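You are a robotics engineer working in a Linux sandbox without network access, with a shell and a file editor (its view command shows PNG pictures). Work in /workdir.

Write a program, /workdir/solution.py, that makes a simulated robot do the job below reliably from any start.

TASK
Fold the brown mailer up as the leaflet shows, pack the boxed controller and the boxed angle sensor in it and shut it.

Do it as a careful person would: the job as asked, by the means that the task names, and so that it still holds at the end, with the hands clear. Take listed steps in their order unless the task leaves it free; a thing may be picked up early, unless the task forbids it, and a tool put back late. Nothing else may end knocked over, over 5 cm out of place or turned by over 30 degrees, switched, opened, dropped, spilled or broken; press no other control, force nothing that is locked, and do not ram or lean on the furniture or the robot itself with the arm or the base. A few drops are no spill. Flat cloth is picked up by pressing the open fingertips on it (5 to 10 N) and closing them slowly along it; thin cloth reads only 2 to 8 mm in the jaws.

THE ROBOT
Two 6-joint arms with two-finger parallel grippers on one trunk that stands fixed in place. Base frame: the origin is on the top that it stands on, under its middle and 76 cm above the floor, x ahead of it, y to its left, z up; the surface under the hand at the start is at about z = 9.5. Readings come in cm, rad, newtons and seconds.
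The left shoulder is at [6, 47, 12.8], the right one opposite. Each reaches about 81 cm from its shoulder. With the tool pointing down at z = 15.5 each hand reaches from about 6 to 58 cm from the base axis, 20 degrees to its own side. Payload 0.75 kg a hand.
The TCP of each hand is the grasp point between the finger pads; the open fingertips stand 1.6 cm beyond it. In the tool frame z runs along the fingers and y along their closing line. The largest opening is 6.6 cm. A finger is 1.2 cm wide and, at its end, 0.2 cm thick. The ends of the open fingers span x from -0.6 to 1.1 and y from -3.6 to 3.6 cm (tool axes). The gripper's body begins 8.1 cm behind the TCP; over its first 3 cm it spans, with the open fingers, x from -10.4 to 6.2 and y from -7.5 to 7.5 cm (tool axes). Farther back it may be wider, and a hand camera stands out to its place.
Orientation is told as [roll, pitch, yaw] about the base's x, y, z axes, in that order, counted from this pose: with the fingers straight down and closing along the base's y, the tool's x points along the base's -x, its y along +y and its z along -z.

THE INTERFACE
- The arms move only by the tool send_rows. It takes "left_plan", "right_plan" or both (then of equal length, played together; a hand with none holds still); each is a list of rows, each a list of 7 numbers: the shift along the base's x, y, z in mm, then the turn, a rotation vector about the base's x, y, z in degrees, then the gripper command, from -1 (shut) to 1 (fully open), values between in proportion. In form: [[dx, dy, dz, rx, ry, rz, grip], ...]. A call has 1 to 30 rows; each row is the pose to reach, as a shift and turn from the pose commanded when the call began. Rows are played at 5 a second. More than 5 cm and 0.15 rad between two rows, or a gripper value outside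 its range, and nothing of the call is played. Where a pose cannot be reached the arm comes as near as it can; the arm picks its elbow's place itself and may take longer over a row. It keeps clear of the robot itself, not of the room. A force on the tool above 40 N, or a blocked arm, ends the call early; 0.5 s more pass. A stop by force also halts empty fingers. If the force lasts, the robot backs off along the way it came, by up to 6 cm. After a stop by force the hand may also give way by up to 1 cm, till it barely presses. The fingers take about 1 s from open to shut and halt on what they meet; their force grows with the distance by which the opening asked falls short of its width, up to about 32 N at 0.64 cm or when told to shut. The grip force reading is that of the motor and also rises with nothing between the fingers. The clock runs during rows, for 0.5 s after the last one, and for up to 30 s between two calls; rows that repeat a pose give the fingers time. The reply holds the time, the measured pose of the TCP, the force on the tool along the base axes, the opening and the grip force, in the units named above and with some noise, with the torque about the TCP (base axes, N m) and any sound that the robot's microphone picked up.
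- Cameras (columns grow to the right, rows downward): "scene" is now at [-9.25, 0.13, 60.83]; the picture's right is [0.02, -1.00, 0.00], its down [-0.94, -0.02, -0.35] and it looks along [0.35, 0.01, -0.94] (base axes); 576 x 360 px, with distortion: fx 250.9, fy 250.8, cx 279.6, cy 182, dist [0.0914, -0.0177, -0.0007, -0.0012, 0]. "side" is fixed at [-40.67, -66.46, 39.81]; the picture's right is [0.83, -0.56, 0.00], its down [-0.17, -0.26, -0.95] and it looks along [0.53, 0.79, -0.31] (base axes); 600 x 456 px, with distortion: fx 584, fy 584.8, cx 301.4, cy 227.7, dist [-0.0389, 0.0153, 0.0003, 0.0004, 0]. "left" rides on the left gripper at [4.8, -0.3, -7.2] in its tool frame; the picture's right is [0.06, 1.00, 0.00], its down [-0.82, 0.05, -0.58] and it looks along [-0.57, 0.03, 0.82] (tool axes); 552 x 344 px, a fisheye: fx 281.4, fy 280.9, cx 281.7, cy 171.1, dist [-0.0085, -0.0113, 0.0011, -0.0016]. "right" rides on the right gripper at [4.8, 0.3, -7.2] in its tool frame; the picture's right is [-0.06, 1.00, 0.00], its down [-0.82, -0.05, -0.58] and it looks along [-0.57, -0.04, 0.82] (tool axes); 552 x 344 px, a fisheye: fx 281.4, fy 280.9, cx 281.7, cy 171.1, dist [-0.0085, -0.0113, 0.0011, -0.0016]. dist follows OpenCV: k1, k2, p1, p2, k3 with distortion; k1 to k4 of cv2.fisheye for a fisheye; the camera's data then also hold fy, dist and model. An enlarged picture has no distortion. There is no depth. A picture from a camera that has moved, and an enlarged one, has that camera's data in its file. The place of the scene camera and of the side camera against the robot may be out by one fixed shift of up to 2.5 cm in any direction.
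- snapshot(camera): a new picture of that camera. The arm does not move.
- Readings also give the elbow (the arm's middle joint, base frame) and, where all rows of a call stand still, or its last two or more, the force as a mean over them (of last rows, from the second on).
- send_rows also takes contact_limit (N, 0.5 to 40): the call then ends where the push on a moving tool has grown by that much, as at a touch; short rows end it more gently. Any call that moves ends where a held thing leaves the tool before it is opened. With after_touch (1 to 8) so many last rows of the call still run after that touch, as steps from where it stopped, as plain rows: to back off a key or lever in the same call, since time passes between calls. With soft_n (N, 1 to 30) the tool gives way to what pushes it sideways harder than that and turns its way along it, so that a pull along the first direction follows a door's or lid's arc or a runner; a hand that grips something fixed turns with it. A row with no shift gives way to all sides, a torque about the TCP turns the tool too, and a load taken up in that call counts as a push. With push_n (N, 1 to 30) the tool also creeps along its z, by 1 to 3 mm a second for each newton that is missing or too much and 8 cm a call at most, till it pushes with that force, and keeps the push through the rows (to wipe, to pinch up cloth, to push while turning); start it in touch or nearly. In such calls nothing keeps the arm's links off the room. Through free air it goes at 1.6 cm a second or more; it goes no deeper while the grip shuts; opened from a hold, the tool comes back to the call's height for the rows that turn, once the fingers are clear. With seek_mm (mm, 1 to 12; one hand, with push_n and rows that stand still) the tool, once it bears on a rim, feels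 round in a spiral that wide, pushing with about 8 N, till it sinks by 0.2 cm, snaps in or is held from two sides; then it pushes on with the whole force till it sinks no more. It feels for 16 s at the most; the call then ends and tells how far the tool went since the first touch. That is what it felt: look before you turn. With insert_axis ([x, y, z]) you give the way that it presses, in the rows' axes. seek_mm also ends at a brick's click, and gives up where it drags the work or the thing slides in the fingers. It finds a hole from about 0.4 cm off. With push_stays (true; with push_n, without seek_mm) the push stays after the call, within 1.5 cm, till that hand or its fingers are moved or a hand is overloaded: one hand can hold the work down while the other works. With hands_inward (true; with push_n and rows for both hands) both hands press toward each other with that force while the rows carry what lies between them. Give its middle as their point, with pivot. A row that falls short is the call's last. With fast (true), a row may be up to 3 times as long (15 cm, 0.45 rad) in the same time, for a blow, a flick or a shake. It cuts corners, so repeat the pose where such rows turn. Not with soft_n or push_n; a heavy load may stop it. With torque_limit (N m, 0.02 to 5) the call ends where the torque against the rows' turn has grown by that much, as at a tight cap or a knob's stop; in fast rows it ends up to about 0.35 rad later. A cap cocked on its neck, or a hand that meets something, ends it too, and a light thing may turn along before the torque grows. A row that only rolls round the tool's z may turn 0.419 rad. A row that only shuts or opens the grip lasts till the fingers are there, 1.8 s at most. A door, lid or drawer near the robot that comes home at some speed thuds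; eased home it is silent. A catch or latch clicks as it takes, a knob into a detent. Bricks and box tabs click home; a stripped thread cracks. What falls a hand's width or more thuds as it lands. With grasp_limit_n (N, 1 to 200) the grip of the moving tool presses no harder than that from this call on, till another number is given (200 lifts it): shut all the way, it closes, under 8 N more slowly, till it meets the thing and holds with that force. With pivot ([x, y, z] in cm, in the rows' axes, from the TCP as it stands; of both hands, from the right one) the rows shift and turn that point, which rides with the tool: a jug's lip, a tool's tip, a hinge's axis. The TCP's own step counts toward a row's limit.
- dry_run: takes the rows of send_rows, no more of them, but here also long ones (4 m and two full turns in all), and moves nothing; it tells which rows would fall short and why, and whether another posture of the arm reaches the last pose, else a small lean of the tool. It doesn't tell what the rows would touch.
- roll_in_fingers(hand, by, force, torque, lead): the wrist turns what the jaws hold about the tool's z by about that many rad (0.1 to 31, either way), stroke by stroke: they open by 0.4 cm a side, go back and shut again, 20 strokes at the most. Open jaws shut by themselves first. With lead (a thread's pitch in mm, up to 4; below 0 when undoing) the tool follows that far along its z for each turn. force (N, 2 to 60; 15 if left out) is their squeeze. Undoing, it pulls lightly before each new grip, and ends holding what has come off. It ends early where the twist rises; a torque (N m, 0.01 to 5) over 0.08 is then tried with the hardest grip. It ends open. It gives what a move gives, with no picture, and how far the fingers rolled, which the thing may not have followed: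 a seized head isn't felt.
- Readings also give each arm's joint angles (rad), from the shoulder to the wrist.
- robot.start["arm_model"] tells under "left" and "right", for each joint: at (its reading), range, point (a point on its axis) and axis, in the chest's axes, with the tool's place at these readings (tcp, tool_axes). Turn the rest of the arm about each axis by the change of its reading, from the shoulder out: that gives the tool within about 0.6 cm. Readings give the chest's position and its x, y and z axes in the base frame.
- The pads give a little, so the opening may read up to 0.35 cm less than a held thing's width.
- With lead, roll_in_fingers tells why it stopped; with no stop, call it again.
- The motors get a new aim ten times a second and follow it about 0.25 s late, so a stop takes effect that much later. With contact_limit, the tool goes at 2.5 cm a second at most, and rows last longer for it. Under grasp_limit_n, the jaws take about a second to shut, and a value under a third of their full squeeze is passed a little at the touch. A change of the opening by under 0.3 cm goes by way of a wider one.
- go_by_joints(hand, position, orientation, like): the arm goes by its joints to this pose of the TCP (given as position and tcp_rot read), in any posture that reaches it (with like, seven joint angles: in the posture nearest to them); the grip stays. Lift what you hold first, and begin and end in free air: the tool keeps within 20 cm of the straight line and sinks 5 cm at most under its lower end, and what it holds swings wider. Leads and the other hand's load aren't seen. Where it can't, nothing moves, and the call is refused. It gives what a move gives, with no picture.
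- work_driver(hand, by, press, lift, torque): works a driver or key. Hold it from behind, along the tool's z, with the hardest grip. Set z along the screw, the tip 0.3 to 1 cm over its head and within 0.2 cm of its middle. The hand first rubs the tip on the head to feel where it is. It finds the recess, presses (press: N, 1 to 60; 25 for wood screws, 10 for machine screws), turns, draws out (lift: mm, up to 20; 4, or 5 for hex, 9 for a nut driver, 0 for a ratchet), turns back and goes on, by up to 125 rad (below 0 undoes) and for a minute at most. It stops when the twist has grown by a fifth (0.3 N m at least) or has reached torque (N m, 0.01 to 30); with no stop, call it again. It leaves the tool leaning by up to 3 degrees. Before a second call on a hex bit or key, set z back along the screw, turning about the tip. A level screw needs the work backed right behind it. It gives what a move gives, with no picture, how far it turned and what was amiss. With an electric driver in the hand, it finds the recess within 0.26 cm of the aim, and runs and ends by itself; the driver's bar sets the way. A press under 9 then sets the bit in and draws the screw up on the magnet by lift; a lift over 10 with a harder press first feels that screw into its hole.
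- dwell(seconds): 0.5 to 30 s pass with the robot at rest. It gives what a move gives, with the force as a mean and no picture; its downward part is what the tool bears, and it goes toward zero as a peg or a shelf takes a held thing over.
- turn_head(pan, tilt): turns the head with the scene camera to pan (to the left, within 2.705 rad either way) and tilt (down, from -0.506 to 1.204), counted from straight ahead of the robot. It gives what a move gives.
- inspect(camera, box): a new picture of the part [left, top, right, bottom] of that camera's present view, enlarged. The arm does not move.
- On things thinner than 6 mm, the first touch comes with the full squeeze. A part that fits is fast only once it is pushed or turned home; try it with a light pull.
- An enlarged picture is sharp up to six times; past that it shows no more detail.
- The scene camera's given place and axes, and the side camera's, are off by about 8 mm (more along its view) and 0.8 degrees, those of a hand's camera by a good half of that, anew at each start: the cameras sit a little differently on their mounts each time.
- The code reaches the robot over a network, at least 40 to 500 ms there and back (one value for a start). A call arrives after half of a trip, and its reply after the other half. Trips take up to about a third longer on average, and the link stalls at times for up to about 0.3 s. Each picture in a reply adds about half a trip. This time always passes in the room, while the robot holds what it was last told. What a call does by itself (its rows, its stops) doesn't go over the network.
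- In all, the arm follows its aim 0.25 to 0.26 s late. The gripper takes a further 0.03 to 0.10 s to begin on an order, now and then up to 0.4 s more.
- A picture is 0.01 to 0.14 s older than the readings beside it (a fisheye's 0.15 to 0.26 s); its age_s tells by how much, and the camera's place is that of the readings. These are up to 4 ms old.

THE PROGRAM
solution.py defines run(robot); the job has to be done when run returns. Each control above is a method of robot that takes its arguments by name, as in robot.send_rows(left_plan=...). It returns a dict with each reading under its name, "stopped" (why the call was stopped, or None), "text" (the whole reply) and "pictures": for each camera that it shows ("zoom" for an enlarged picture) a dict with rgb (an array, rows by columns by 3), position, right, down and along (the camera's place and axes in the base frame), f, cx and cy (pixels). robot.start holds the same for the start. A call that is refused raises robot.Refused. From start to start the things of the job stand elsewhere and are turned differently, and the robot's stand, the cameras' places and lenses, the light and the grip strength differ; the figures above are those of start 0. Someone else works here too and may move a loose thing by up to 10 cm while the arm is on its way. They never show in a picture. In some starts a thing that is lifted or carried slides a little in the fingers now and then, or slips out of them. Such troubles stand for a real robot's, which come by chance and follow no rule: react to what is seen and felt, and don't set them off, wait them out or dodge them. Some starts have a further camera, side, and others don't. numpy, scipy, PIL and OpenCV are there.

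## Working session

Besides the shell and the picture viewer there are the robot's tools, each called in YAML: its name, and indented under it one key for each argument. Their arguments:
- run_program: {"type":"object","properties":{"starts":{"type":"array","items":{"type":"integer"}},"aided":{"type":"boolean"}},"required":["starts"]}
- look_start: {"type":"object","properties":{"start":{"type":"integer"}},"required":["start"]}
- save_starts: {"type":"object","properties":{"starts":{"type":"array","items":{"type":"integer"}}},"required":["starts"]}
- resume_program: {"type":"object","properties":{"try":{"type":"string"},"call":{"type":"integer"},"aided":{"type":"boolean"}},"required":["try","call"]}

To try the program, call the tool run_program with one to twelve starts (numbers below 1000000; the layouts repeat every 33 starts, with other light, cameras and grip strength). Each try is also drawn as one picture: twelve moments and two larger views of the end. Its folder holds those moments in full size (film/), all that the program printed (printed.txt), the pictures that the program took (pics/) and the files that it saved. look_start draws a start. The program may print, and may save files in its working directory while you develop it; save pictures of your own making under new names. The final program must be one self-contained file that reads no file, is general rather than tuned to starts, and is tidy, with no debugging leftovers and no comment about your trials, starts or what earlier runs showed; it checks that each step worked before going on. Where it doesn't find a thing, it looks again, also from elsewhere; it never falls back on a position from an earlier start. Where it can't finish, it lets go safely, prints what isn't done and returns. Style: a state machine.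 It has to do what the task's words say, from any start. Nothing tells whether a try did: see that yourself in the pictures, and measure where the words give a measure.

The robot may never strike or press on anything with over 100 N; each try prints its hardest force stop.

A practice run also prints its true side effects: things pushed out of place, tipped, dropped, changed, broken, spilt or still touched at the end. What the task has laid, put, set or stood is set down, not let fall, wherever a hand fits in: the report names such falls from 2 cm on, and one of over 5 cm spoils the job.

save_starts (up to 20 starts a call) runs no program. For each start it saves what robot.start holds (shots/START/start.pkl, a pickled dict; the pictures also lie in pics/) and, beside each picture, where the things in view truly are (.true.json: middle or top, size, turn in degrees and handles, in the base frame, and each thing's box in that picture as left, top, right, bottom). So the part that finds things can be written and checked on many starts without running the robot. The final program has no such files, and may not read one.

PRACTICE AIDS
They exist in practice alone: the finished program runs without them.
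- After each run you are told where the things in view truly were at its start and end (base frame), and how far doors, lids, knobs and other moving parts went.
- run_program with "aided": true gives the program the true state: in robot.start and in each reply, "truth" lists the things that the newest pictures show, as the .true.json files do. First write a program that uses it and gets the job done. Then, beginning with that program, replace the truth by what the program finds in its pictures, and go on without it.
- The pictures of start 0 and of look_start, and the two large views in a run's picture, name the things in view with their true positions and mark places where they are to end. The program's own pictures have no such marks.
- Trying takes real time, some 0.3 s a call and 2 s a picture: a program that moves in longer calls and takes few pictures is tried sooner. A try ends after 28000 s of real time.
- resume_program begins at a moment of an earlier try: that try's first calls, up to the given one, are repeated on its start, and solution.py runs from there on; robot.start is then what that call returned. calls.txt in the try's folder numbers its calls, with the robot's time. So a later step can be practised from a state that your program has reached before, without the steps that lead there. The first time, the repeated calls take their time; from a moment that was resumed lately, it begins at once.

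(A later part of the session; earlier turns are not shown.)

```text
truly, at the end (base frame, cm): brown mailer middle [14.0, 15.5, 0.1], turned 168.0 degrees; boxed controller middle [10.5, 15.7, 1.3], turned -103.0 degrees; brown mailer inside top [13.9, 15.1, 0.3], turned 168.0 degrees; boxed angle sensor middle [16.8, 14.4, 1.2], turned -101.0 degrees; red motor switch middle [28.8, -21.0, 11.8], turned to 12.0 degrees (shut -12.0, open 12.0); black switch box middle [28.8, -21.0, 10.5], turned -90.0 degrees; grey spares tray middle [12.3, -24.5, 0.5], turned 13.0 degrees; brown mailer front wall middle [15.1, 20.5, 3.2], turned to 84.7 degrees (shut 90.0, open 0.0); brown mailer tuck flap middle [15.0, 20.1, 3.1], turned to 88.1 degrees (shut 90.0, open 0.0); brown mailer lid middle [14.0, 15.5, 6.2], turned to 91.4 degrees (shut 90.0, open 0.0); red battery lead middle [34.3, -5.0, 12.0]; brown mailer left wall top middle [21.8, 13.8, 6.4], turned to 82.4 degrees (shut 90.0, open 0.0); brown mailer left front ear middle [22.4, 16.8, 3.3], turned to 89.4 degrees (shut 90.0, open 0.0); brown mailer right wall top middle [6.3, 17.2, 6.4], turned to 93.8 degrees (shut 90.0, open 0.0); red supply lead middle [30.0, -35.0, 10.1]; brown mailer right front ear middle [6.9, 20.1, 3.3], turned to 89.4 degrees (shut 90.0, open 0.0)
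truly, parts that move: red motor switch turns from -12 (shut) to 12 (open) degrees: 12 at the start, 12 to 12 on the way, 12 at the end; yellow pointer turns from 0 (shut) to 140 (open) degrees: 97 at the start, 97 to 97 on the way, 97 at the end; brown mailer left inner wall turns from 90 (shut) to 0 (open) degrees: -0 at the start, -0 to 109.5 on the way, 96.9 at the end; brown mailer left wall top turns from 90 (shut) to 0 (open) degrees: -0 at the start, -0.5 to 100.6 on the way, 82.4 at the end; brown mailer left outer wall turns from 90 (shut) to 0 (open) degrees: -0 at the start, -0.4 to 91 on the way, 89.6 at the end; brown mailer left back ear turns from 90 (shut) to 0 (open) degrees: 0 at the start, -56.7 to 160.1 on the way, 89.4 at the end; brown mailer left front ear turns from 90 (shut) to 0 (open) degrees: -0 at the start, -1.2 to 154.3 on the way, 89.4 at the end; brown mailer front wall turns from 90 (shut) to 0 (open) degrees: 0 at the start, 0 to 101.5 on the way, 84.7 at the end
pick: the fingers came down on the boxed controller

start 44: the program ran to its end; ended at 760 s after 358 calls; force stops 0; side effects: none; picture: runs/079_start44/film.png
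truly, at the start (base frame, cm): brown mailer middle [8.5, 23.3, 0.1], turned -108.0 degrees; boxed controller middle [13.6, -16.5, 1.4], turned -96.0 degrees; brown mailer inside top [8.9, 23.2, 0.3], turned -108.0 degrees; boxed angle sensor middle [5.0, -15.5, 1.4], turned -96.0 degrees; black sensor wire middle [46.6, -41.9, 15.7]; white sensor cable middle [36.1, -39.7, 11.2]; yellow motor wire middle [43.8, -37.4, 12.4]; white motor wire middle [43.4, -36.7, 12.9]; long rod middle [46.8, -42.4, 32.3], turned to 97.0 degrees (shut 0.0, open 97.0); motor rig middle [45.3, -26.4, 20.3], turned -90.0 degrees; black test lead middle [31.9, -34.3, 11.1]; wire-frame motor driver middle [42.6, -31.3, 11.4], turned -90.0 degrees; black crocodile clip middle [36.7, -29.5, 12.6], turned -90.0 degrees; black crocodile clip middle [39.6, -27.1, 13.3], turned -90.0 degrees; yellow pointer middle [38.7, -24.0, 14.1], turned to 97.0 degrees (shut 0.0, open 140.0); grey mouse cable middle [50.4, -54.7, 0.5]
truly, at the end (base frame, cm): brown mailer middle [13.8, 15.3, 0.1], turned 167.0 degrees; boxed controller middle [10.6, 15.5, 1.3], turned -99.0 degrees; brown mailer inside top [13.7, 14.9, 0.3], turned 167.0 degrees; boxed angle sensor middle [16.6, 14.0, 1.2], turned -103.0 degrees; red motor switch middle [28.8, -11.0, 11.8], turned to 12.0 degrees (shut -12.0, open 12.0); black switch box middle [28.8, -11.0, 10.5], turned -90.0 degrees; red supply lead middle [30.0, -25.0, 10.1]; brown mailer front wall middle [15.0, 20.3, 3.2], turned to 85.1 degrees (shut 90.0, open 0.0); grey spares tray middle [9.5, -16.0, 0.5], turned -96.0 degrees; brown mailer tuck flap middle [14.8, 19.8, 3.1], turned to 87.1 degrees (shut 90.0, open 0.0); brown mailer lid middle [13.8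, 15.2, 6.2], turned to 92.3 degrees (shut 90.0, open 0.0); brown mailer left wall top middle [21.5, 13.5, 6.4], turned to 89.3 degrees (shut 90.0, open 0.0); brown mailer left front ear middle [22.2, 16.5, 3.3], turned to 89.4 degrees (shut 90.0, open 0.0); yellow pointer middle [38.7, -24.0, 14.1], turned to 97.0 degrees (shut 0.0, open 140.0); brown mailer right wall top middle [6.0, 17.2, 6.4], turned to 93.4 degrees (shut 90.0, open 0.0); brown mailer left lid wing middle [20.6, 13.5, 3.9], turned to 93.4 degrees (shut 90.0, open 0.0)
truly, parts that move: long rod turns from 0 (shut) to 97 (open) degrees: 97 at the start, 97 to 97 on the way, 97 at the end; yellow pointer turns from 0 (shut) to 140 (open) degrees: 97 at the start, 97 to 97 on the way, 97 at the end; red motor switch turns from -12 (shut) to 12 (open) degrees: 12 at the start, 12 to 12 on the way, 12 at the end; brown mailer left back ear turns from 90 (shut) to 0 (open) degrees: 0 at the start, -45 to 158.6 on the way, 89.4 at the end; brown mailer left outer wall turns from 90 (shut) to 0 (open) degrees: -0 at the start, -0.2 to 91.7 on the way, 89.6 at the end; brown mailer left lid wing turns from 90 (shut) to 0 (open) degrees: 0 at the start, 0 to 172 on the way, 93.4 at the end; brown mailer left wall top turns from 90 (shut) to 0 (open) degrees: -0 at the start, -0.5 to 99 on the way, 89.3 at the end; brown mailer back wall turns from 90 (shut) to 0 (open) degrees: -0 at the start, -0.1 to 156.1 on the way, 90.4 at the end

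start 62: the program ran to its end; ended at 967 s after 490 calls; force stops 1, the hardest at 47 N; side effects: none; picture: runs/079_start62/film.png
truly, at the start (base frame, cm): brown mailer middle [4.8, 17.3, 0.1], turned -109.0 degrees; boxed controller middle [6.4, -22.6, 1.4], turned 100.0 degrees; brown mailer inside top [5.2, 17.2, 0.3], turned -109.0 degrees; boxed angle sensor middle [14.9, -21.1, 1.4], turned 100.0 degrees; red crocodile clip middle [40.9, -7.8, 20.3], turned -85.0 degrees; red battery lead middle [34.3, -5.0, 12.0]; lead battery middle [44.3, -8.1, 14.9], turned -85.0 degrees; mailer leaflet middle [49.4, 31.2, 13.3], turned -92.0 degrees; red motor switch middle [28.8, -21.0, 11.8], turned to 12.0 degrees (shut -12.0, open 12.0); black switch box middle [28.8, -21.0, 10.5], turned -90.0 degrees; black battery lead middle [40.1, -22.7, 13.5]; grey usb plug middle [47.6, -19.5, 11.7], turned 75.0 degrees; grey usb cable middle [49.0, -1.1, 4.1]; yellow lamp wire middle [49.4, -21.8, 13.5]; blue controller board middle [46.9, -24.5, 14.4], turned 57.0 degrees; loose-ended white wire middle [40.4, -27.4, 12.0]
truly, at the end (base frame, cm): brown mailer middle [13.0, 14.4, 0.1], turned 168.0 degrees; boxed controller middle [9.8, 14.4, 1.3], turned 83.0 degrees; brown mailer inside top [13.0, 14.0, 0.3], turned 168.0 degrees; boxed angle sensor middle [15.8, 13.3, 1.2], turned 79.0 degrees; red motor switch middle [28.8, -21.0, 11.8], turned to 12.0 degrees (shut -12.0, open 12.0); black switch box middle [28.8, -21.0, 10.5], turned -90.0 degrees; grey spares tray middle [10.5, -21.9, 0.5], turned 100.0 degrees; brown mailer tuck flap middle [14.0, 19.0, 4.3], turned to 94.6 degrees (shut 90.0, open 0.0); brown mailer lid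 middle [13.0, 14.4, 6.8], turned to 84.2 degrees (shut 90.0, open 0.0); brown mailer front wall middle [14.0, 19.3, 3.2], turned to 87.1 degrees (shut 90.0, open 0.0); red battery lead middle [34.3, -5.0, 12.0]; brown mailer left wall top middle [20.8, 12.8, 6.4], turned to 88.5 degrees (shut 90.0, open 0.0); brown mailer left front ear middle [21.4, 15.6, 3.2], turned to 89.4 degrees (shut 90.0, open 0.0); red supply lead middle [30.0, -35.0, 10.1]; brown mailer left lid wing middle [20.0, 13.1, 4.5], turned to 93.6 degrees (shut 90.0, open 0.0); brown mailer right wall top middle [5.2, 16.0, 6.4], turned to 93.7 degrees (shut 90.0, open 0.0)
truly, parts that move: red motor switch turns from -12 (shut) to 12 (open) degrees: 12 at the start, 12 to 12 on the way, 12 at the end; brown mailer right lid wing turns from 90 (shut) to 0 (open) degrees: 0 at the start, 0 to 172 on the way, 91.4 at the end; brown mailer tuck flap turns from 90 (shut) to 0 (open) degrees: -0 at the start, -3.2 to 139.7 on the way, 94.6 at the end; brown mailer left lid wing turns from 90 (shut) to 0 (open) degrees: 0 at the start, 0 to 172 on the way, 93.6 at the end; brown mailer left back ear turns from 90 (shut) to 0 (open) degrees: 0 at the start, -47.9 to 158.5 on the way, 89.4 at the end; brown mailer left inner wall turns from 90 (shut) to 0 (open) degrees: -0 at the start, -0 to 110.3 on the way, 90.8 at the end; brown mailer left wall top turns from 90 (shut) to 0 (open) degrees: -0 at the start, -0.5 to 93.8 on the way, 88.5 at the end; brown mailer left outer wall turns from 90 (shut) to 0 (open) degrees: -0 at the start, -0 to 91 on the way, 89.6 at the end
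press_lid: the lid does not stay shut
lean_lid: the move was stopped: stopped in row 5 (left hand): the force on the tool passed its limit at 47 N (the readings are from after the stop); the commanded pose is now the measured one
press_lid: the lid does not stay shut
press_lid: the lid does not stay shut
press_lid: the lid does not stay shut
press_lid: the lid does not stay shut
Not done: shut the lid

start 63: the program ran to its end; ended at 791 s after 358 calls; force stops 0; side effects: none; picture: runs/079_start63/film.png
truly, at the start (base frame, cm): brown mailer middle [6.6, 17.2, 0.1], turned -103.0 degrees; boxed controller middle [13.4, -19.7, 1.4], turned -93.0 degrees; brown mailer inside top [7.0, 17.1, 0.3], turned -103.0 degrees; boxed angle sensor middle [4.7, -19.3, 1.4], turned -93.0 degrees; red battery lead middle [34.3, -5.0, 12.0]; red crocodile clip middle [40.9, -7.8, 20.3], turned -85.0 degrees; mailer leaflet middle [48.1, 31.4, 13.3], turned -96.0 degrees; lead battery middle [44.3, -8.1, 14.9], turned -85.0 degrees; red motor switch middle [28.8, -21.0, 11.8], turned to 12.0 degrees (shut -12.0, open 12.0); black switch box middle [28.8, -21.0, 10.5], turned -90.0 degrees; black battery lead middle [40.1, -22.7, 13.5]; brown mailer right lid wing middle [19.9, 4.3, 0.1], turned to 0.0 degrees (shut 90.0, open 0.0); grey usb plug middle [47.6, -19.4, 11.7], turned 75.0 degrees; brown mailer tuck flap middle [29.4, 11.8, 0.1], turned to -0.0 degrees (shut 90.0, open 0.0); grey usb cable middle [49.0, -1.1, 4.1]; loose-ended white wire middle [40.4, -27.4, 12.0]
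truly, at the end (base frame, cm): brown mailer middle [12.8, 15.2, 0.1], turned 166.0 degrees; boxed controller middle [9.9, 15.8, 1.3], turned 80.0 degrees; brown mailer inside top [12.7, 14.8, 0.3], turned 166.0 degrees; boxed angle sensor middle [15.8, 14.0, 1.2], turned -104.0 degrees; red motor switch middle [28.8, -21.0, 11.8], turned to 12.0 degrees (shut -12.0, open 12.0); black switch box middle [28.8, -21.0, 10.5], turned -90.0 degrees; grey spares tray middle [9.2, -19.6, 0.5], turned -93.0 degrees; brown mailer front wall middle [14.0, 20.3, 3.2], turned to 83.5 degrees (shut 90.0, open 0.0); brown mailer tuck flap middle [13.9, 19.7, 3.1], turned to 88.0 degrees (shut 90.0, open 0.0); brown mailer lid middle [12.8, 15.2, 6.2], turned to 91.4 degrees (shut 90.0, open 0.0); brown mailer left wall top middle [20.5, 13.3, 6.4], turned to 87.4 degrees (shut 90.0, open 0.0); red battery lead middle [34.3, -5.0, 12.0]; brown mailer left front ear middle [21.3, 16.3, 3.3], turned to 89.4 degrees (shut 90.0, open 0.0); brown mailer right wall top middle [5.1, 17.1, 6.4], turned to 91.5 degrees (shut 90.0, open 0.0); red supply lead middle [30.0, -35.0, 10.1]; brown mailer left lid wing middle [19.7, 13.4, 3.9], turned to 93.9 degrees (shut 90.0, open 0.0)
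truly, parts that move: red motor switch turns from -12 (shut) to 12 (open) degrees: 12 at the start, 12 to 12 on the way, 12 at the end; brown mailer right lid wing turns from 90 (shut) to 0 (open) degrees: 0 at the start, 0 to 172 on the way, 92.1 at the end; brown mailer tuck flap turns from 90 (shut) to 0 (open) degrees: -0 at the start, -3.2 to 119.1 on the way, 88 at the end; brown mailer lid turns from 90 (shut) to 0 (open) degrees: -0 at the start, -2.1 to 91.4 on the way, 91.4 at the end; brown mailer right back ear turns from 90 (shut) to 0 (open) degrees: 0 at the start, -53.6 to 165.2 on the way, 89.4 at the end; brown mailer left lid wing turns from 90 (shut) to 0 (open) degrees: 0 at the start, 0 to 172 on the way, 93.9 at the end; brown mailer left back ear turns from 90 (shut) to 0 (open) degrees: 0 at the start, -53.6 to 154.4 on the way, 89.4 at the end; brown mailer left wall top turns from 90 (shut) to 0 (open) degrees: -0 at the start, -0.6 to 97.9 on the way, 87.4 at the end

start 64: the program ran to its end; ended at 736 s after 360 calls; force stops 0; side effects: none; picture: runs/079_start64/film.png
truly, at the start (base frame, cm): brown mailer middle [4.6, 21.8, 0.1], turned -79.0 degrees; boxed controller middle [10.6, -26.7, 1.4], turned 134.0 degrees; brown mailer inside top [4.9, 21.9, 0.3], turned -79.0 degrees; boxed angle sensor middle [16.8, -20.6, 1.4], turned 134.0 degrees; red battery lead middle [34.3, -5.0, 12.0]; red crocodile clip middle [40.9, -7.8, 20.3], turned -85.0 degrees; lead battery middle [44.3, -8.1, 14.9], turned -85.0 degrees; mailer leaflet middle [49.6, 30.9, 13.3], turned -86.0 degrees; red motor switch middle [28.8, -21.0, 11.8], turned to 12.0 degrees (shut -12.0, open 12.0); black switch box middle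 [28.8, -21.0, 10.5], turned -90.0 degrees; brown mailer right lid wing middle [21.9, 15.4, 0.1], turned to 0.0 degrees (shut 90.0, open 0.0); grey usb cable middle [49.0, -1.1, 4.1]; black battery lead middle [40.1, -22.7, 13.5]; brown mailer right back ear middle [14.1, 13.4, 0.1], turned to 0.0 degrees (shut 90.0, open 0.0); grey usb plug middle [47.6, -19.5, 11.7], turned 75.0 degrees; brown mailer right inner wall middle [7.9, 4.0, 0.1], turned to -0.0 degrees (shut 90.0, open 0.0)
truly, at the end (base frame, cm): brown mailer middle [13.7, 15.4, 0.1], turned 165.0 degrees; boxed controller middle [10.7, 15.6, 1.3], turned 79.0 degrees; brown mailer inside top [13.6, 15.1, 0.3], turned 165.0 degrees; boxed angle sensor middle [16.4, 14.0, 1.2], turned 76.0 degrees; red motor switch middle [28.8, -21.0, 11.8], turned to 12.0 degrees (shut -12.0, open 12.0); black switch box middle [28.8, -21.0, 10.5], turned -90.0 degrees; brown mailer front wall middle [15.0, 20.4, 3.2], turned to 84.5 degrees (shut 90.0, open 0.0); grey spares tray middle [13.6, -23.8, 0.5], turned 134.0 degrees; brown mailer tuck flap middle [14.9, 20.0, 3.1], turned to 88.0 degrees (shut 90.0, open 0.0); brown mailer lid middle [13.7, 15.4, 6.2], turned to 91.5 degrees (shut 90.0, open 0.0); brown mailer left wall top middle [21.3, 13.4, 6.4], turned to 81.6 degrees (shut 90.0, open 0.0); red battery lead middle [34.3, -5.0, 12.0]; brown mailer right wall top middle [6.0, 17.5, 6.4], turned to 94.2 degrees (shut 90.0, open 0.0); brown mailer left front ear middle [22.1, 16.3, 3.3], turned to 89.4 degrees (shut 90.0, open 0.0); brown mailer right front ear middle [6.8, 20.5, 3.3], turned to 89.4 degrees (shut 90.0, open 0.0); red supply lead middle [30.0, -35.0, 10.1]
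truly, parts that move: red motor switch turns from -12 (shut) to 12 (open) degrees: 12 at the start, 12 to 12 on the way, 12 at the end; brown mailer right lid wing turns from 90 (shut) to 0 (open) degrees: 0 at the start, 0 to 172 on the way, 91.6 at the end; brown mailer right back ear turns from 90 (shut) to 0 (open) degrees: 0 at the start, -44.1 to 164 on the way, 89.4 at the end; brown mailer right inner wall turns from 90 (shut) to 0 (open) degrees: -0 at the start, -1.1 to 109 on the way, 85.1 at the end; brown mailer right wall top turns from 90 (shut) to 0 (open) degrees: -0 at the start, -1.4 to 98 on the way, 94.2 at the end; brown mailer right outer wall turns from 90 (shut) to 0 (open) degrees: -0 at the start, -5.6 to 90.4 on the way, 89.6 at the end; brown mailer left lid wing turns from 90 (shut) to 0 (open) degrees: 0 at the start, 0 to 172 on the way, 93.3 at the end; brown mailer lid turns from 90 (shut) to 0 (open) degrees: -0 at the start, -2 to 91.5 on the way, 91.5 at the end

start 65: the program ran to its end; ended at 705 s after 349 calls; force stops 0; side effects: none; picture: runs/079_start65/film.png
truly, at the start (base frame, cm): brown mailer middle [6.8, 23.8, 0.1], turned -120.0 degrees; boxed controller middle [3.8, -26.1, 1.4], turned -178.0 degrees; brown mailer inside top [7.1, 23.6, 0.3], turned -120.0 degrees; boxed angle sensor middle [3.5, -17.4, 1.4], turned -178.0 degrees; red battery lead middle [34.3, -5.0, 12.0]; red crocodile clip middle [40.9, -7.8, 20.3], turned -85.0 degrees; lead battery middle [44.3, -8.1, 14.9], turned -85.0 degrees; red motor switch middle [28.8, -21.0, 11.8], turned to 12.0 degrees (shut -12.0, open 12.0); brown mailer tuck flap middle [26.9, 12.0, 0.1], turned to -0.0 degrees (shut 90.0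, open 0.0); black switch box middle [28.8, -21.0, 10.5], turned -90.0 degrees; brown mailer right lid wing middle [15.6, 7.6, 0.1], turned to 0.0 degrees (shut 90.0, open 0.0); grey usb cable middle [49.0, -1.1, 4.1]; black battery lead middle [40.1, -22.7, 13.5]; brown mailer lid middle [20.5, 15.8, 0.1], turned to -0.0 degrees (shut 90.0, open 0.0); grey usb plug middle [47.6, -19.5, 11.7], turned 75.0 degrees; yellow lamp wire middle [49.4, -21.8, 13.5]
truly, at the end (base frame, cm): brown mailer middle [13.2, 15.2, 0.1], turned 167.0 degrees; boxed controller middle [10.1, 15.1, 1.3], turned 78.0 degrees; brown mailer inside top [13.1, 14.8, 0.3], turned 167.0 degrees; boxed angle sensor middle [16.2, 13.9, 1.2], turned -103.0 degrees; red motor switch middle [28.8, -21.0, 11.8], turned to 12.0 degrees (shut -12.0, open 12.0); black switch box middle [28.8, -21.0, 10.5], turned -90.0 degrees; brown mailer front wall middle [14.3, 20.2, 3.2], turned to 84.6 degrees (shut 90.0, open 0.0); brown mailer tuck flap middle [14.2, 19.7, 3.1], turned to 88.0 degrees (shut 90.0, open 0.0); brown mailer lid middle [13.2, 15.2, 6.2], turned to 91.5 degrees (shut 90.0, open 0.0); red battery lead middle [34.3, -5.0, 12.0]; brown mailer left wall top middle [20.9, 13.4, 6.4], turned to 85.4 degrees (shut 90.0, open 0.0); grey spares tray middle [3.7, -21.9, 0.5], turned -178.0 degrees; brown mailer left front ear middle [21.6, 16.4, 3.3], turned to 89.4 degrees (shut 90.0, open 0.0); brown mailer right wall top middle [5.4, 17.0, 6.4], turned to 94.6 degrees (shut 90.0, open 0.0); red supply lead middle [30.0, -35.0, 10.1]; brown mailer left lid wing middle [20.2, 13.5, 3.9], turned to 90.4 degrees (shut 90.0, open 0.0)
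truly, parts that move: red motor switch turns from -12 (shut) to 12 (open) degrees: 12 at the start, 12 to 12 on the way, 12 at the end; brown mailer tuck flap turns from 90 (shut) to 0 (open) degrees: -0 at the start, -3.9 to 119 on the way, 88 at the end; brown mailer right lid wing turns from 90 (shut) to 0 (open) degrees: 0 at the start, 0 to 172 on the way, 93.5 at the end; brown mailer lid turns from 90 (shut) to 0 (open) degrees: -0 at the start, -2.3 to 91.6 on the way, 91.5 at the end; brown mailer right back ear turns from 90 (shut) to 0 (open) degrees: 0 at the start, -46.2 to 162.9 on the way, 89.4 at the end; brown mailer back wall turns from 90 (shut) to 0 (open) degrees: -0 at the start, -0 to 156.6 on the way, 91.1 at the end; brown mailer left lid wing turns from 90 (shut) to 0 (open) degrees: 0 at the start, 0 to 172 on the way, 90.4 at the end; brown mailer left back ear turns from 90 (shut) to 0 (open) degrees: 0 at the start, -46.2 to 155.1 on the way, 89.4 at the end
```

```bash
cd /workdir && wc -l src/*.py && cat src/g_shut.py
```

```text
  144 src/a_geometry.py
  281 src/b_vision.py
  264 src/c_arms.py
   64 src/d_boxes.py
  120 src/d_eyes.py
  629 src/e_job.py
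  168 src/f_pack.py
  136 src/g_shut.py
    5 src/z_run.py
 1811 total
    # ---- shutting

    def hold_tuck(self):
        self.take_hold('left', 'tuck flap', 0, -1)
        return 'choose_wing'

    def choose_wing(self):
        self.side = 'right' if self.mailer.fold['right lid wing'] < 75 else 'left'
        return 'fold_wing' if self.mailer.fold[f'{self.side} lid wing'] < 75 else 'fold_tuck'

    def wing_pose(self, u, w, behind):
        """One fingertip `u` outside the lid's edge and `w` before its face, the other that far behind the lid."""
        s, axes = SIDES[self.side], self.mailer.frames()['lid'][0]
        tip = self.mailer.on('lid', s * (WING_HINGE + u), LID_HINGE + 4.4, (w - behind) / 2)
        return Pose(tip, tool_axes(axes @ vec(-s * sin(53), -cos(53), 0), Z), w + behind)

    def settle(self):
        """Lets the mailer, which can swivel in the grip, stand flat again and takes the tuck anew."""
        arm = self.hands['left']
        self.hands.holder = None
        level_with = arm.aim.shifted(max(0, arm.pose.tip[2] - arm.aim.tip[2]) * Z)
        self.hands.move(free=False, hold=1, left=[level_with, level_with.opened(0.6), level_with.opened(1.6)])
        self.look()
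        grip = self.wall_pose('left', self.mailer, 'tuck flap', 0, -1)
        self.hands.move(hold=2, free=False, left=[grip.opened(1.6), grip])
        self.note_hold('left', 'tuck flap')

    def fold_wing(self):
        """The left hand turns a wing to the right one, which sweeps it round and pinches its crease."""
        def sweeping(angle):
            return self.wing_pose(3.2 * cos(angle) + 0.35 * sin(angle), 3.2 * sin(angle) - 0.1 * cos(angle), 1.0)

        name = f'{self.side} lid wing'
        self.slide(*([(11, 18, 10), (7.5, 18, -50)] if self.side == 'right' else [(10, 18, -30), (13, 18, 108)]), lift=0.4)
        self.settle()
        self.hands.move(speed=0.5, free=False, left=self.pressing('left', self.hands['left'].aim, 0.4))
        start = sweeping(-22)
        self.approach('right', start.back(5))
        self.hands.move(right=[start.back(5), start])
        wide = self.wing_pose(-2.3, 2.6, 0.8)
        self.hands.move(speed=0.7, free=False, right=[sweeping(angle) for angle in np.r_[-10:126:15]] + [wide])
        SHOW('swept', 'right')
        self.hands.move(speed=0.5, free=False, hold=3, right=[self.wing_pose(-2.3, w, 0.1) for w in (1.8, 1.0, 0.25)])
        SHOW('pinched', 'right')
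        self.hands.move(speed=0.7, free=False, right=[self.wing_pose(-2.3, 1.0, 0.4), wide] + [sweeping(angle) for angle in (115, 95, 70)]
                        + [sweeping(70).back(5)])
        self.mailer = self.mailer.folded({name: 95})
        self.look({name: 10, 'lid': 4, 'back wall': 4}, hands=['right'], held=True)
        self.expect(name, 75)
        self.mailer = self.mailer.folded({name: 95})
        self.park('right')
        return 'choose_wing'

    def fold_tuck(self):
        self.slide(SHUTTING, lift=0.4)
        self.settle()
        pressed = self.mailer.placed(*self.mailer.origin[:2], self.mailer.yaw, -0.4)
        self.carry([pressed.folded({'tuck flap': angle}) for angle in np.r_[self.mailer.fold['tuck flap']:96:4, 96:51:-4]])
        self.let_go()
        self.look({'back wall': 4, 'lid': 6, 'tuck flap': 12})
        self.expect('tuck flap', 35)
        return 'lean_lid'

    def lean(self):
        """How far the lid is from upright."""
        return self.mailer.fold['lid'] + self.mailer.fold['back wall'] - 90

    def leant(self, lid, tuck):
        """The mailer with its lid that far from upright and its tuck folded that far."""
        return self.mailer.folded({'lid': lid + 90 - self.mailer.fold['back wall'], 'tuck flap': tuck})

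    def spanning(self, front, tilt, opening):
        """The pose with one fingertip at a point and the other toward the back wall, raised by that angle."""
        line = self.mailer.along(0, cos(tilt), sin(tilt))
        return Pose(front + opening / 2 * line, tool_axes(self.mailer.along(0, sin(tilt), -cos(tilt)), self.mailer.along(-1, 0)), opening)

    def astride(self, lid, tuck, gap=0.0):
        """The hand astride the tuck's crease: one fingertip on the tuck, the other on the lid or `gap` behind it."""
        mailer = self.leant(max(lid, self.lean()), tuck)
        front, normal = mailer.on('tuck flap', 0, TUCK_HINGE + np.interp(lid, (57, 72), (3.5, 2.2)), -0.1), mailer.frames()['lid'][0][:, 2]
        span = (mailer.on('lid', 0, LID_HINGE, -0.1) - front) @ normal / (mailer.along(0, cos(14), sin(14)) @ normal)
        return self.spanning(front, 14, min(OPEN, span + gap))

    def bearing(self, lid, reach, tilt):
        """The open hand with its rear fingertip on the lid, `reach` from the hinge."""
        tip = self.leant(lid, 0).on('lid', 0, LID_HINGE + reach, -0.1)
        return self.spanning(tip - OPEN * self.mailer.along(0, cos(tilt), sin(tilt)), tilt, OPEN)

    def lean_lid(self):
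        """The left hand leans the lid over and leads the tuck in behind the front wall; the right one backs the mailer."""
        def backstop():
            return Pose(self.mailer.on('back wall', 0, HALF_DEPTH + 5, -0.1), tool_axes(slant(92, 41), X), SHUT)

        if self.lean() > 65:
            return 'press_lid'
        if self.lean() < 20 and not self.lies_at(SHUTTING, 3):
            return 'hold_tuck'
        first = self.mailer.fold['tuck flap'] - 20
        self.approach('left', self.astride(0, first, 3))
        self.look()
        self.hands.move(left=[self.astride(0, first, 3).shifted(2 * Z), self.astride(0, first, 3)])
        path = [self.astride(0, tuck, gap) for tuck, gap in zip(np.linspace(first, 88, 6), np.linspace(3, 1.5, 6))]
        self.hands.move(speed=0.6, free=False, left=path + [self.astride(*step) for step in ((10, 91, 0.6), (20, 93, 0.1), (30, 94))])
        self.approach('right', backstop().back(4))
        self.hands.move(right=[backstop().back(4), backstop().back(1.5)])
        self.hands.move(speed=0.5, free=False, right=backstop())
        self.mailer = self.mailer.folded({'back wall': 88})
        SHOW('backed')
        steps = ((34, 103), (38, 112), (43, 119), (48, 119), (54, 119), (60, 116), (66, 111), (72, 106))
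        self.hands.move(speed=0.4, free=False, hold=1, left=[self.astride(*step) for step in steps])
        SHOW('entered')
        self.hands.move(speed=0.5, free=False, left=[self.bearing(76, 5.5, 7), self.bearing(81, 5.8, 2)])
        self.hands.move(right=backstop().back(6))
        return 'press_lid'

    def press_lid(self):
        """Presses the lid flat, and looks across it from low down to see that it stays so."""
        arm, flat = self.hands['left'], self.bearing(92, 6.5, 0)
        if arm.aim.tip[2] > 20:
            self.come_to(self.bearing(min(self.lean(), 80), 6.5, 0).back(3))
        self.hands.move(speed=0.5, free=False, left=self.bearing(84, 6.3, 0))
        for depth in (0.2, 0.5, 0.8, 1.1):
            self.hands.move(speed=0.5, free=False, hold=1, left=self.pressing('left', flat, depth))
            SHOW('shut', 'left')
            if arm.force[2] > 11:
                break
        self.hands.move(speed=1, free=False, left=[flat, flat.back(6)])
        self.park('left')
        self.approach('right', LOOKOUT)
        self.hands.move(hold=1, right=LOOKOUT)
        self.mailer = self.mailer.folded({'back wall': 91, 'lid': 91, 'tuck flap': 88})
        self.look({'lid': 10, 'tuck flap': 10}, hands=['right'])
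        self.park('right')
        if self.lean() < 86.5:
            raise Failed('the lid does not stay shut')
        return 'done'
```

```bash
cd /workdir && ls runs/079_start62; grep -n "STATE" runs/079_start62/log.txt | tail -30; cat dev/devtail.py
```

```text
calls.txt
film
film.png
log.txt
looks
pics
printed.txt
solution.py
state.pkl
103:531 #244 STATE take_stock
107:534 #248 STATE make_room
110:553 #256 STATE take_stock
114:557 #260 STATE pick
121:575 #270 STATE place
125:592 #279 STATE take_stock
127:595 #282 STATE hold_tuck
130:604 #287 STATE choose_wing
131:604 #287 STATE fold_wing
137:639 #302 STATE choose_wing
138:639 #302 STATE fold_wing
144:676 #318 STATE choose_wing
145:676 #318 STATE fold_tuck
149:697 #327 STATE lean_lid
155:723 #339 STATE press_lid
163:750 #354 STATE recover
165:758 #363 STATE lean_lid
171:778 #373 STATE recover
173:793 #384 STATE lean_lid
179:818 #396 STATE press_lid
184:841 #408 STATE recover
186:849 #417 STATE lean_lid
187:849 #417 STATE press_lid
194:881 #433 STATE recover
198:888 #442 STATE lean_lid
199:888 #442 STATE press_lid
205:921 #458 STATE recover
208:928 #467 STATE lean_lid
209:928 #467 STATE press_lid
214:960 #482 STATE give_up


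# ======== development harness (not part of the final program)
import pickle, glob, os, time, traceback
np.set_printoptions(precision=2, suppress=True, linewidth=170)
class Tap:
    def __init__(s, r): s.r = r; s.start = r.start; s.Refused = r.Refused; s.t = r.start['time_s']; s.truth = {}; s.n = 0; s.f = open('log.txt', 'w'); s.note(r.start)
    def note(s, rep):
        s.t = rep['time_s'] + s.__dict__.get('dt', 0) if 'time_s' in rep else s.t
        if rep.get('truth') and rep.get('pictures'): s.truth.update({t['name']: dict(t, t=s.n) for t in rep['truth'] if 'boxed' in t['name'] or 'mailer' in t['name']})
        ex = [l for l in rep.get('text', '').split('\n') if l and not l.startswith(('left_', 'right_', 'time_s', 'chest', 'head', 'left joints', 'right joints', 'stops so'))]
        if ex and 'left_position' in rep: s.say('TEXT', ex)
    def say(s, *a): print('%.0f #%d' % (s.t, s.n), *a, file=s.f, flush=True)
    def __getattr__(s, k):
        def f(**a):
            s.n += 1; rep = getattr(s.r, k)(**a); s.note(rep); return rep
        return f
def short(n): return ''.join(w[0] for w in n.split()).upper() + ('i' if 'wing' in n else '')
def compare(tap, m, tag, since=0):
    T = {k: v for k, v in tap.truth.items() if v['t'] > since}; t = T.get('brown mailer')
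    o = 'at %s yaw %.1f' % (m.origin, m.yaw) + (' err %s %.1f tilt %s' % (m.origin - t['centre'], wrap(m.yaw - t['yaw']), t['tilt']) if t else '')
    for n, a in m.fold.items():
        b = T.get('brown mailer ' + n, {}).get('now')
        if abs(a) > 4 or (b is not None and abs(b) > 4): o += ' %s %.0f' % (short(n), a) + ('' if b is None else '/%.0f' % b)
    tap.say(tag, o)
def run(robot):
    tap = Tap(robot); job, state = Job(tap), 'wake'; S = {}; t0 = time.time(); G = globals(); os.makedirs('looks', exist_ok=True)
    def pack(): return copy.deepcopy((state, tap.n, {k: v for k, v in job.__dict__.items() if k not in ('robot', 'hands', 'eyes', 'find_inside')}, job.hands.arms, {k: v for k, v in job.eyes.__dict__.items() if k not in ('robot', 'hands') and not callable(v)}))
    class P(pickle.Pickler):
        def reducer_override(s, o): return (dict, ([('__c', type(o).__name__), ('d', {k: v for k, v in o.__dict__.items() if k not in ('layers', 'logs')})],)) if type(o).__name__ in ('Mailer', 'Arm', 'Pose', 'View', 'Parcel') else NotImplemented
    def thaw(o):
        if isinstance(o, dict) and '__c' in o: x = object.__new__(G[o['__c']]); x.__dict__.update(thaw(o['d'])); return x
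        return {k: thaw(v) for k, v in o.items()} if isinstance(o, dict) else type(o)(thaw(v) for v in o) if isinstance(o, (list, tuple)) else o
    if tap.t > 0.2:
        S = pickle.load(open(RESUME(robot) if callable(RESUME) else '/workdir/runs/%s/state.pkl' % RESUME.split('@')[0], 'rb')); k = min(S, key=lambda k: abs(k - tap.t) if callable(RESUME) else abs(S[k][1] - int(RESUME.split('@')[1]))); S = {a: thaw(b) for a, b in S.items() if a <= k}
        state, tap.n, a, arms, e = copy.deepcopy(S[k]); job.__dict__.update(a); job.hands.arms.update(arms); job.hands.holder = job.hold and job.hold[0]; job.tries = collections.Counter(job.tries); job.eyes.__dict__.update(e); state = STATE or state
        tap.say('resumed', k, state); tap.t = k if not callable(RESUME) else tap.t; tap.dt = tap.t - robot.start['time_s']
    G['SAY'] = tap.say
    def show(tag, *hs):
        for h in hs or HANDS:
            a = job.hands[h]; tap.say(' ', tag, h[0], 'tip', a.pose.tip, 'err', a.pose.tip - a.aim.tip, 'rot', turn_vector(a.pose.axes @ a.aim.axes.T), 'F', a.force, 'w', a.width)
    G['SHOW'] = show
    refine = job.eyes.refine
    def refined(m, views, *a, **k):
        r = refine(m, views, *a, **k); compare(tap, r[0], '  look %d %.2f' % r[1:3], tap.n - len(views) - 1)
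        P(open('looks/%03d.pkl' % tap.n, 'wb')).dump(dict(prior=m, views=views, args=a, found=r[0], truth={k: v for k, v in tap.truth.items() if v['t'] >= tap.n - len(views)})); return r
    job.eyes.refine = refined
    from_hand = job.eyes.from_hand
    def kept(hand):
        v = from_hand(hand); a = job.hands[hand].pose
        if state in ('pick', 'place'): P(open('looks/h%03d.pkl' % tap.n, 'wb')).dump(dict(view=v, pose=a, load=job.load, mailer=job.mailer))
        return v
    job.eyes.from_hand = kept
    find_inside = job.find_inside
    def told(name):
        r = find_inside(name); T = tap.truth; t = T.get('brown mailer'); k = 'boxed ' + name
        if t and k in T: tap.say('  true', name, np.subtract(T[k]['centre'], t['centre']) @ turn(t['yaw'] * Z), wrap(T[k]['yaw'] - t['yaw']), T[k]['tilt'])
        return r
    job.find_inside = told
    try:
        while state != 'done' and (state != STOP):
            S[tap.t] = pack(); tap.say('STATE', state)
            if hasattr(type(robot), 'keep'): robot.keep(tap.t, state)
            state = job.step(state) if hasattr(job, 'step') else getattr(job, state)()
        S[tap.t] = pack(); tap.say('END', state, 'cpu %.0f' % (time.time() - t0))
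        if hasattr(type(robot), 'keep'): robot.keep(tap.t, state)
    except Exception:
        tb = traceback.format_exc().splitlines(); m = 'EXC %s | %s' % (tb[-1], ' > '.join(l.split('line ')[1].replace(', in ', ':') for l in tb if l.startswith('  File'))); tap.say(m); hasattr(type(robot), 'keep') or print(m)
    finally:
        P(open('state.pkl', 'wb')).dump(S); tap.f.close()
def PEEK(job, tag, *cams):
    tap = job.robot; n = tap.n
    for c in cams or ('scene',): tap.snapshot(camera=c)
    T = {k: v for k, v in tap.truth.items() if v['t'] > n}; t = T.get('brown mailer')
    for k in ('boxed controller', 'boxed angle sensor'):
        if k in T and t and np.linalg.norm(np.subtract(T[k]['centre'], t['centre'])[:2]) < 9: tap.say('  PEEK', k, np.subtract(T[k]['centre'], t['centre']) @ turn(t['yaw'] * Z), wrap(T[k]['yaw'] - t['yaw']), T[k]['tilt'])
    tap.say('  PEEK', tag, t and (t['centre'], t['yaw'], t['tilt']), ' '.join('%s %.0f' % (short(k[13:]), v['now']) for k, v in T.items() if 'now' in v and abs(v['now']) > 3))
```

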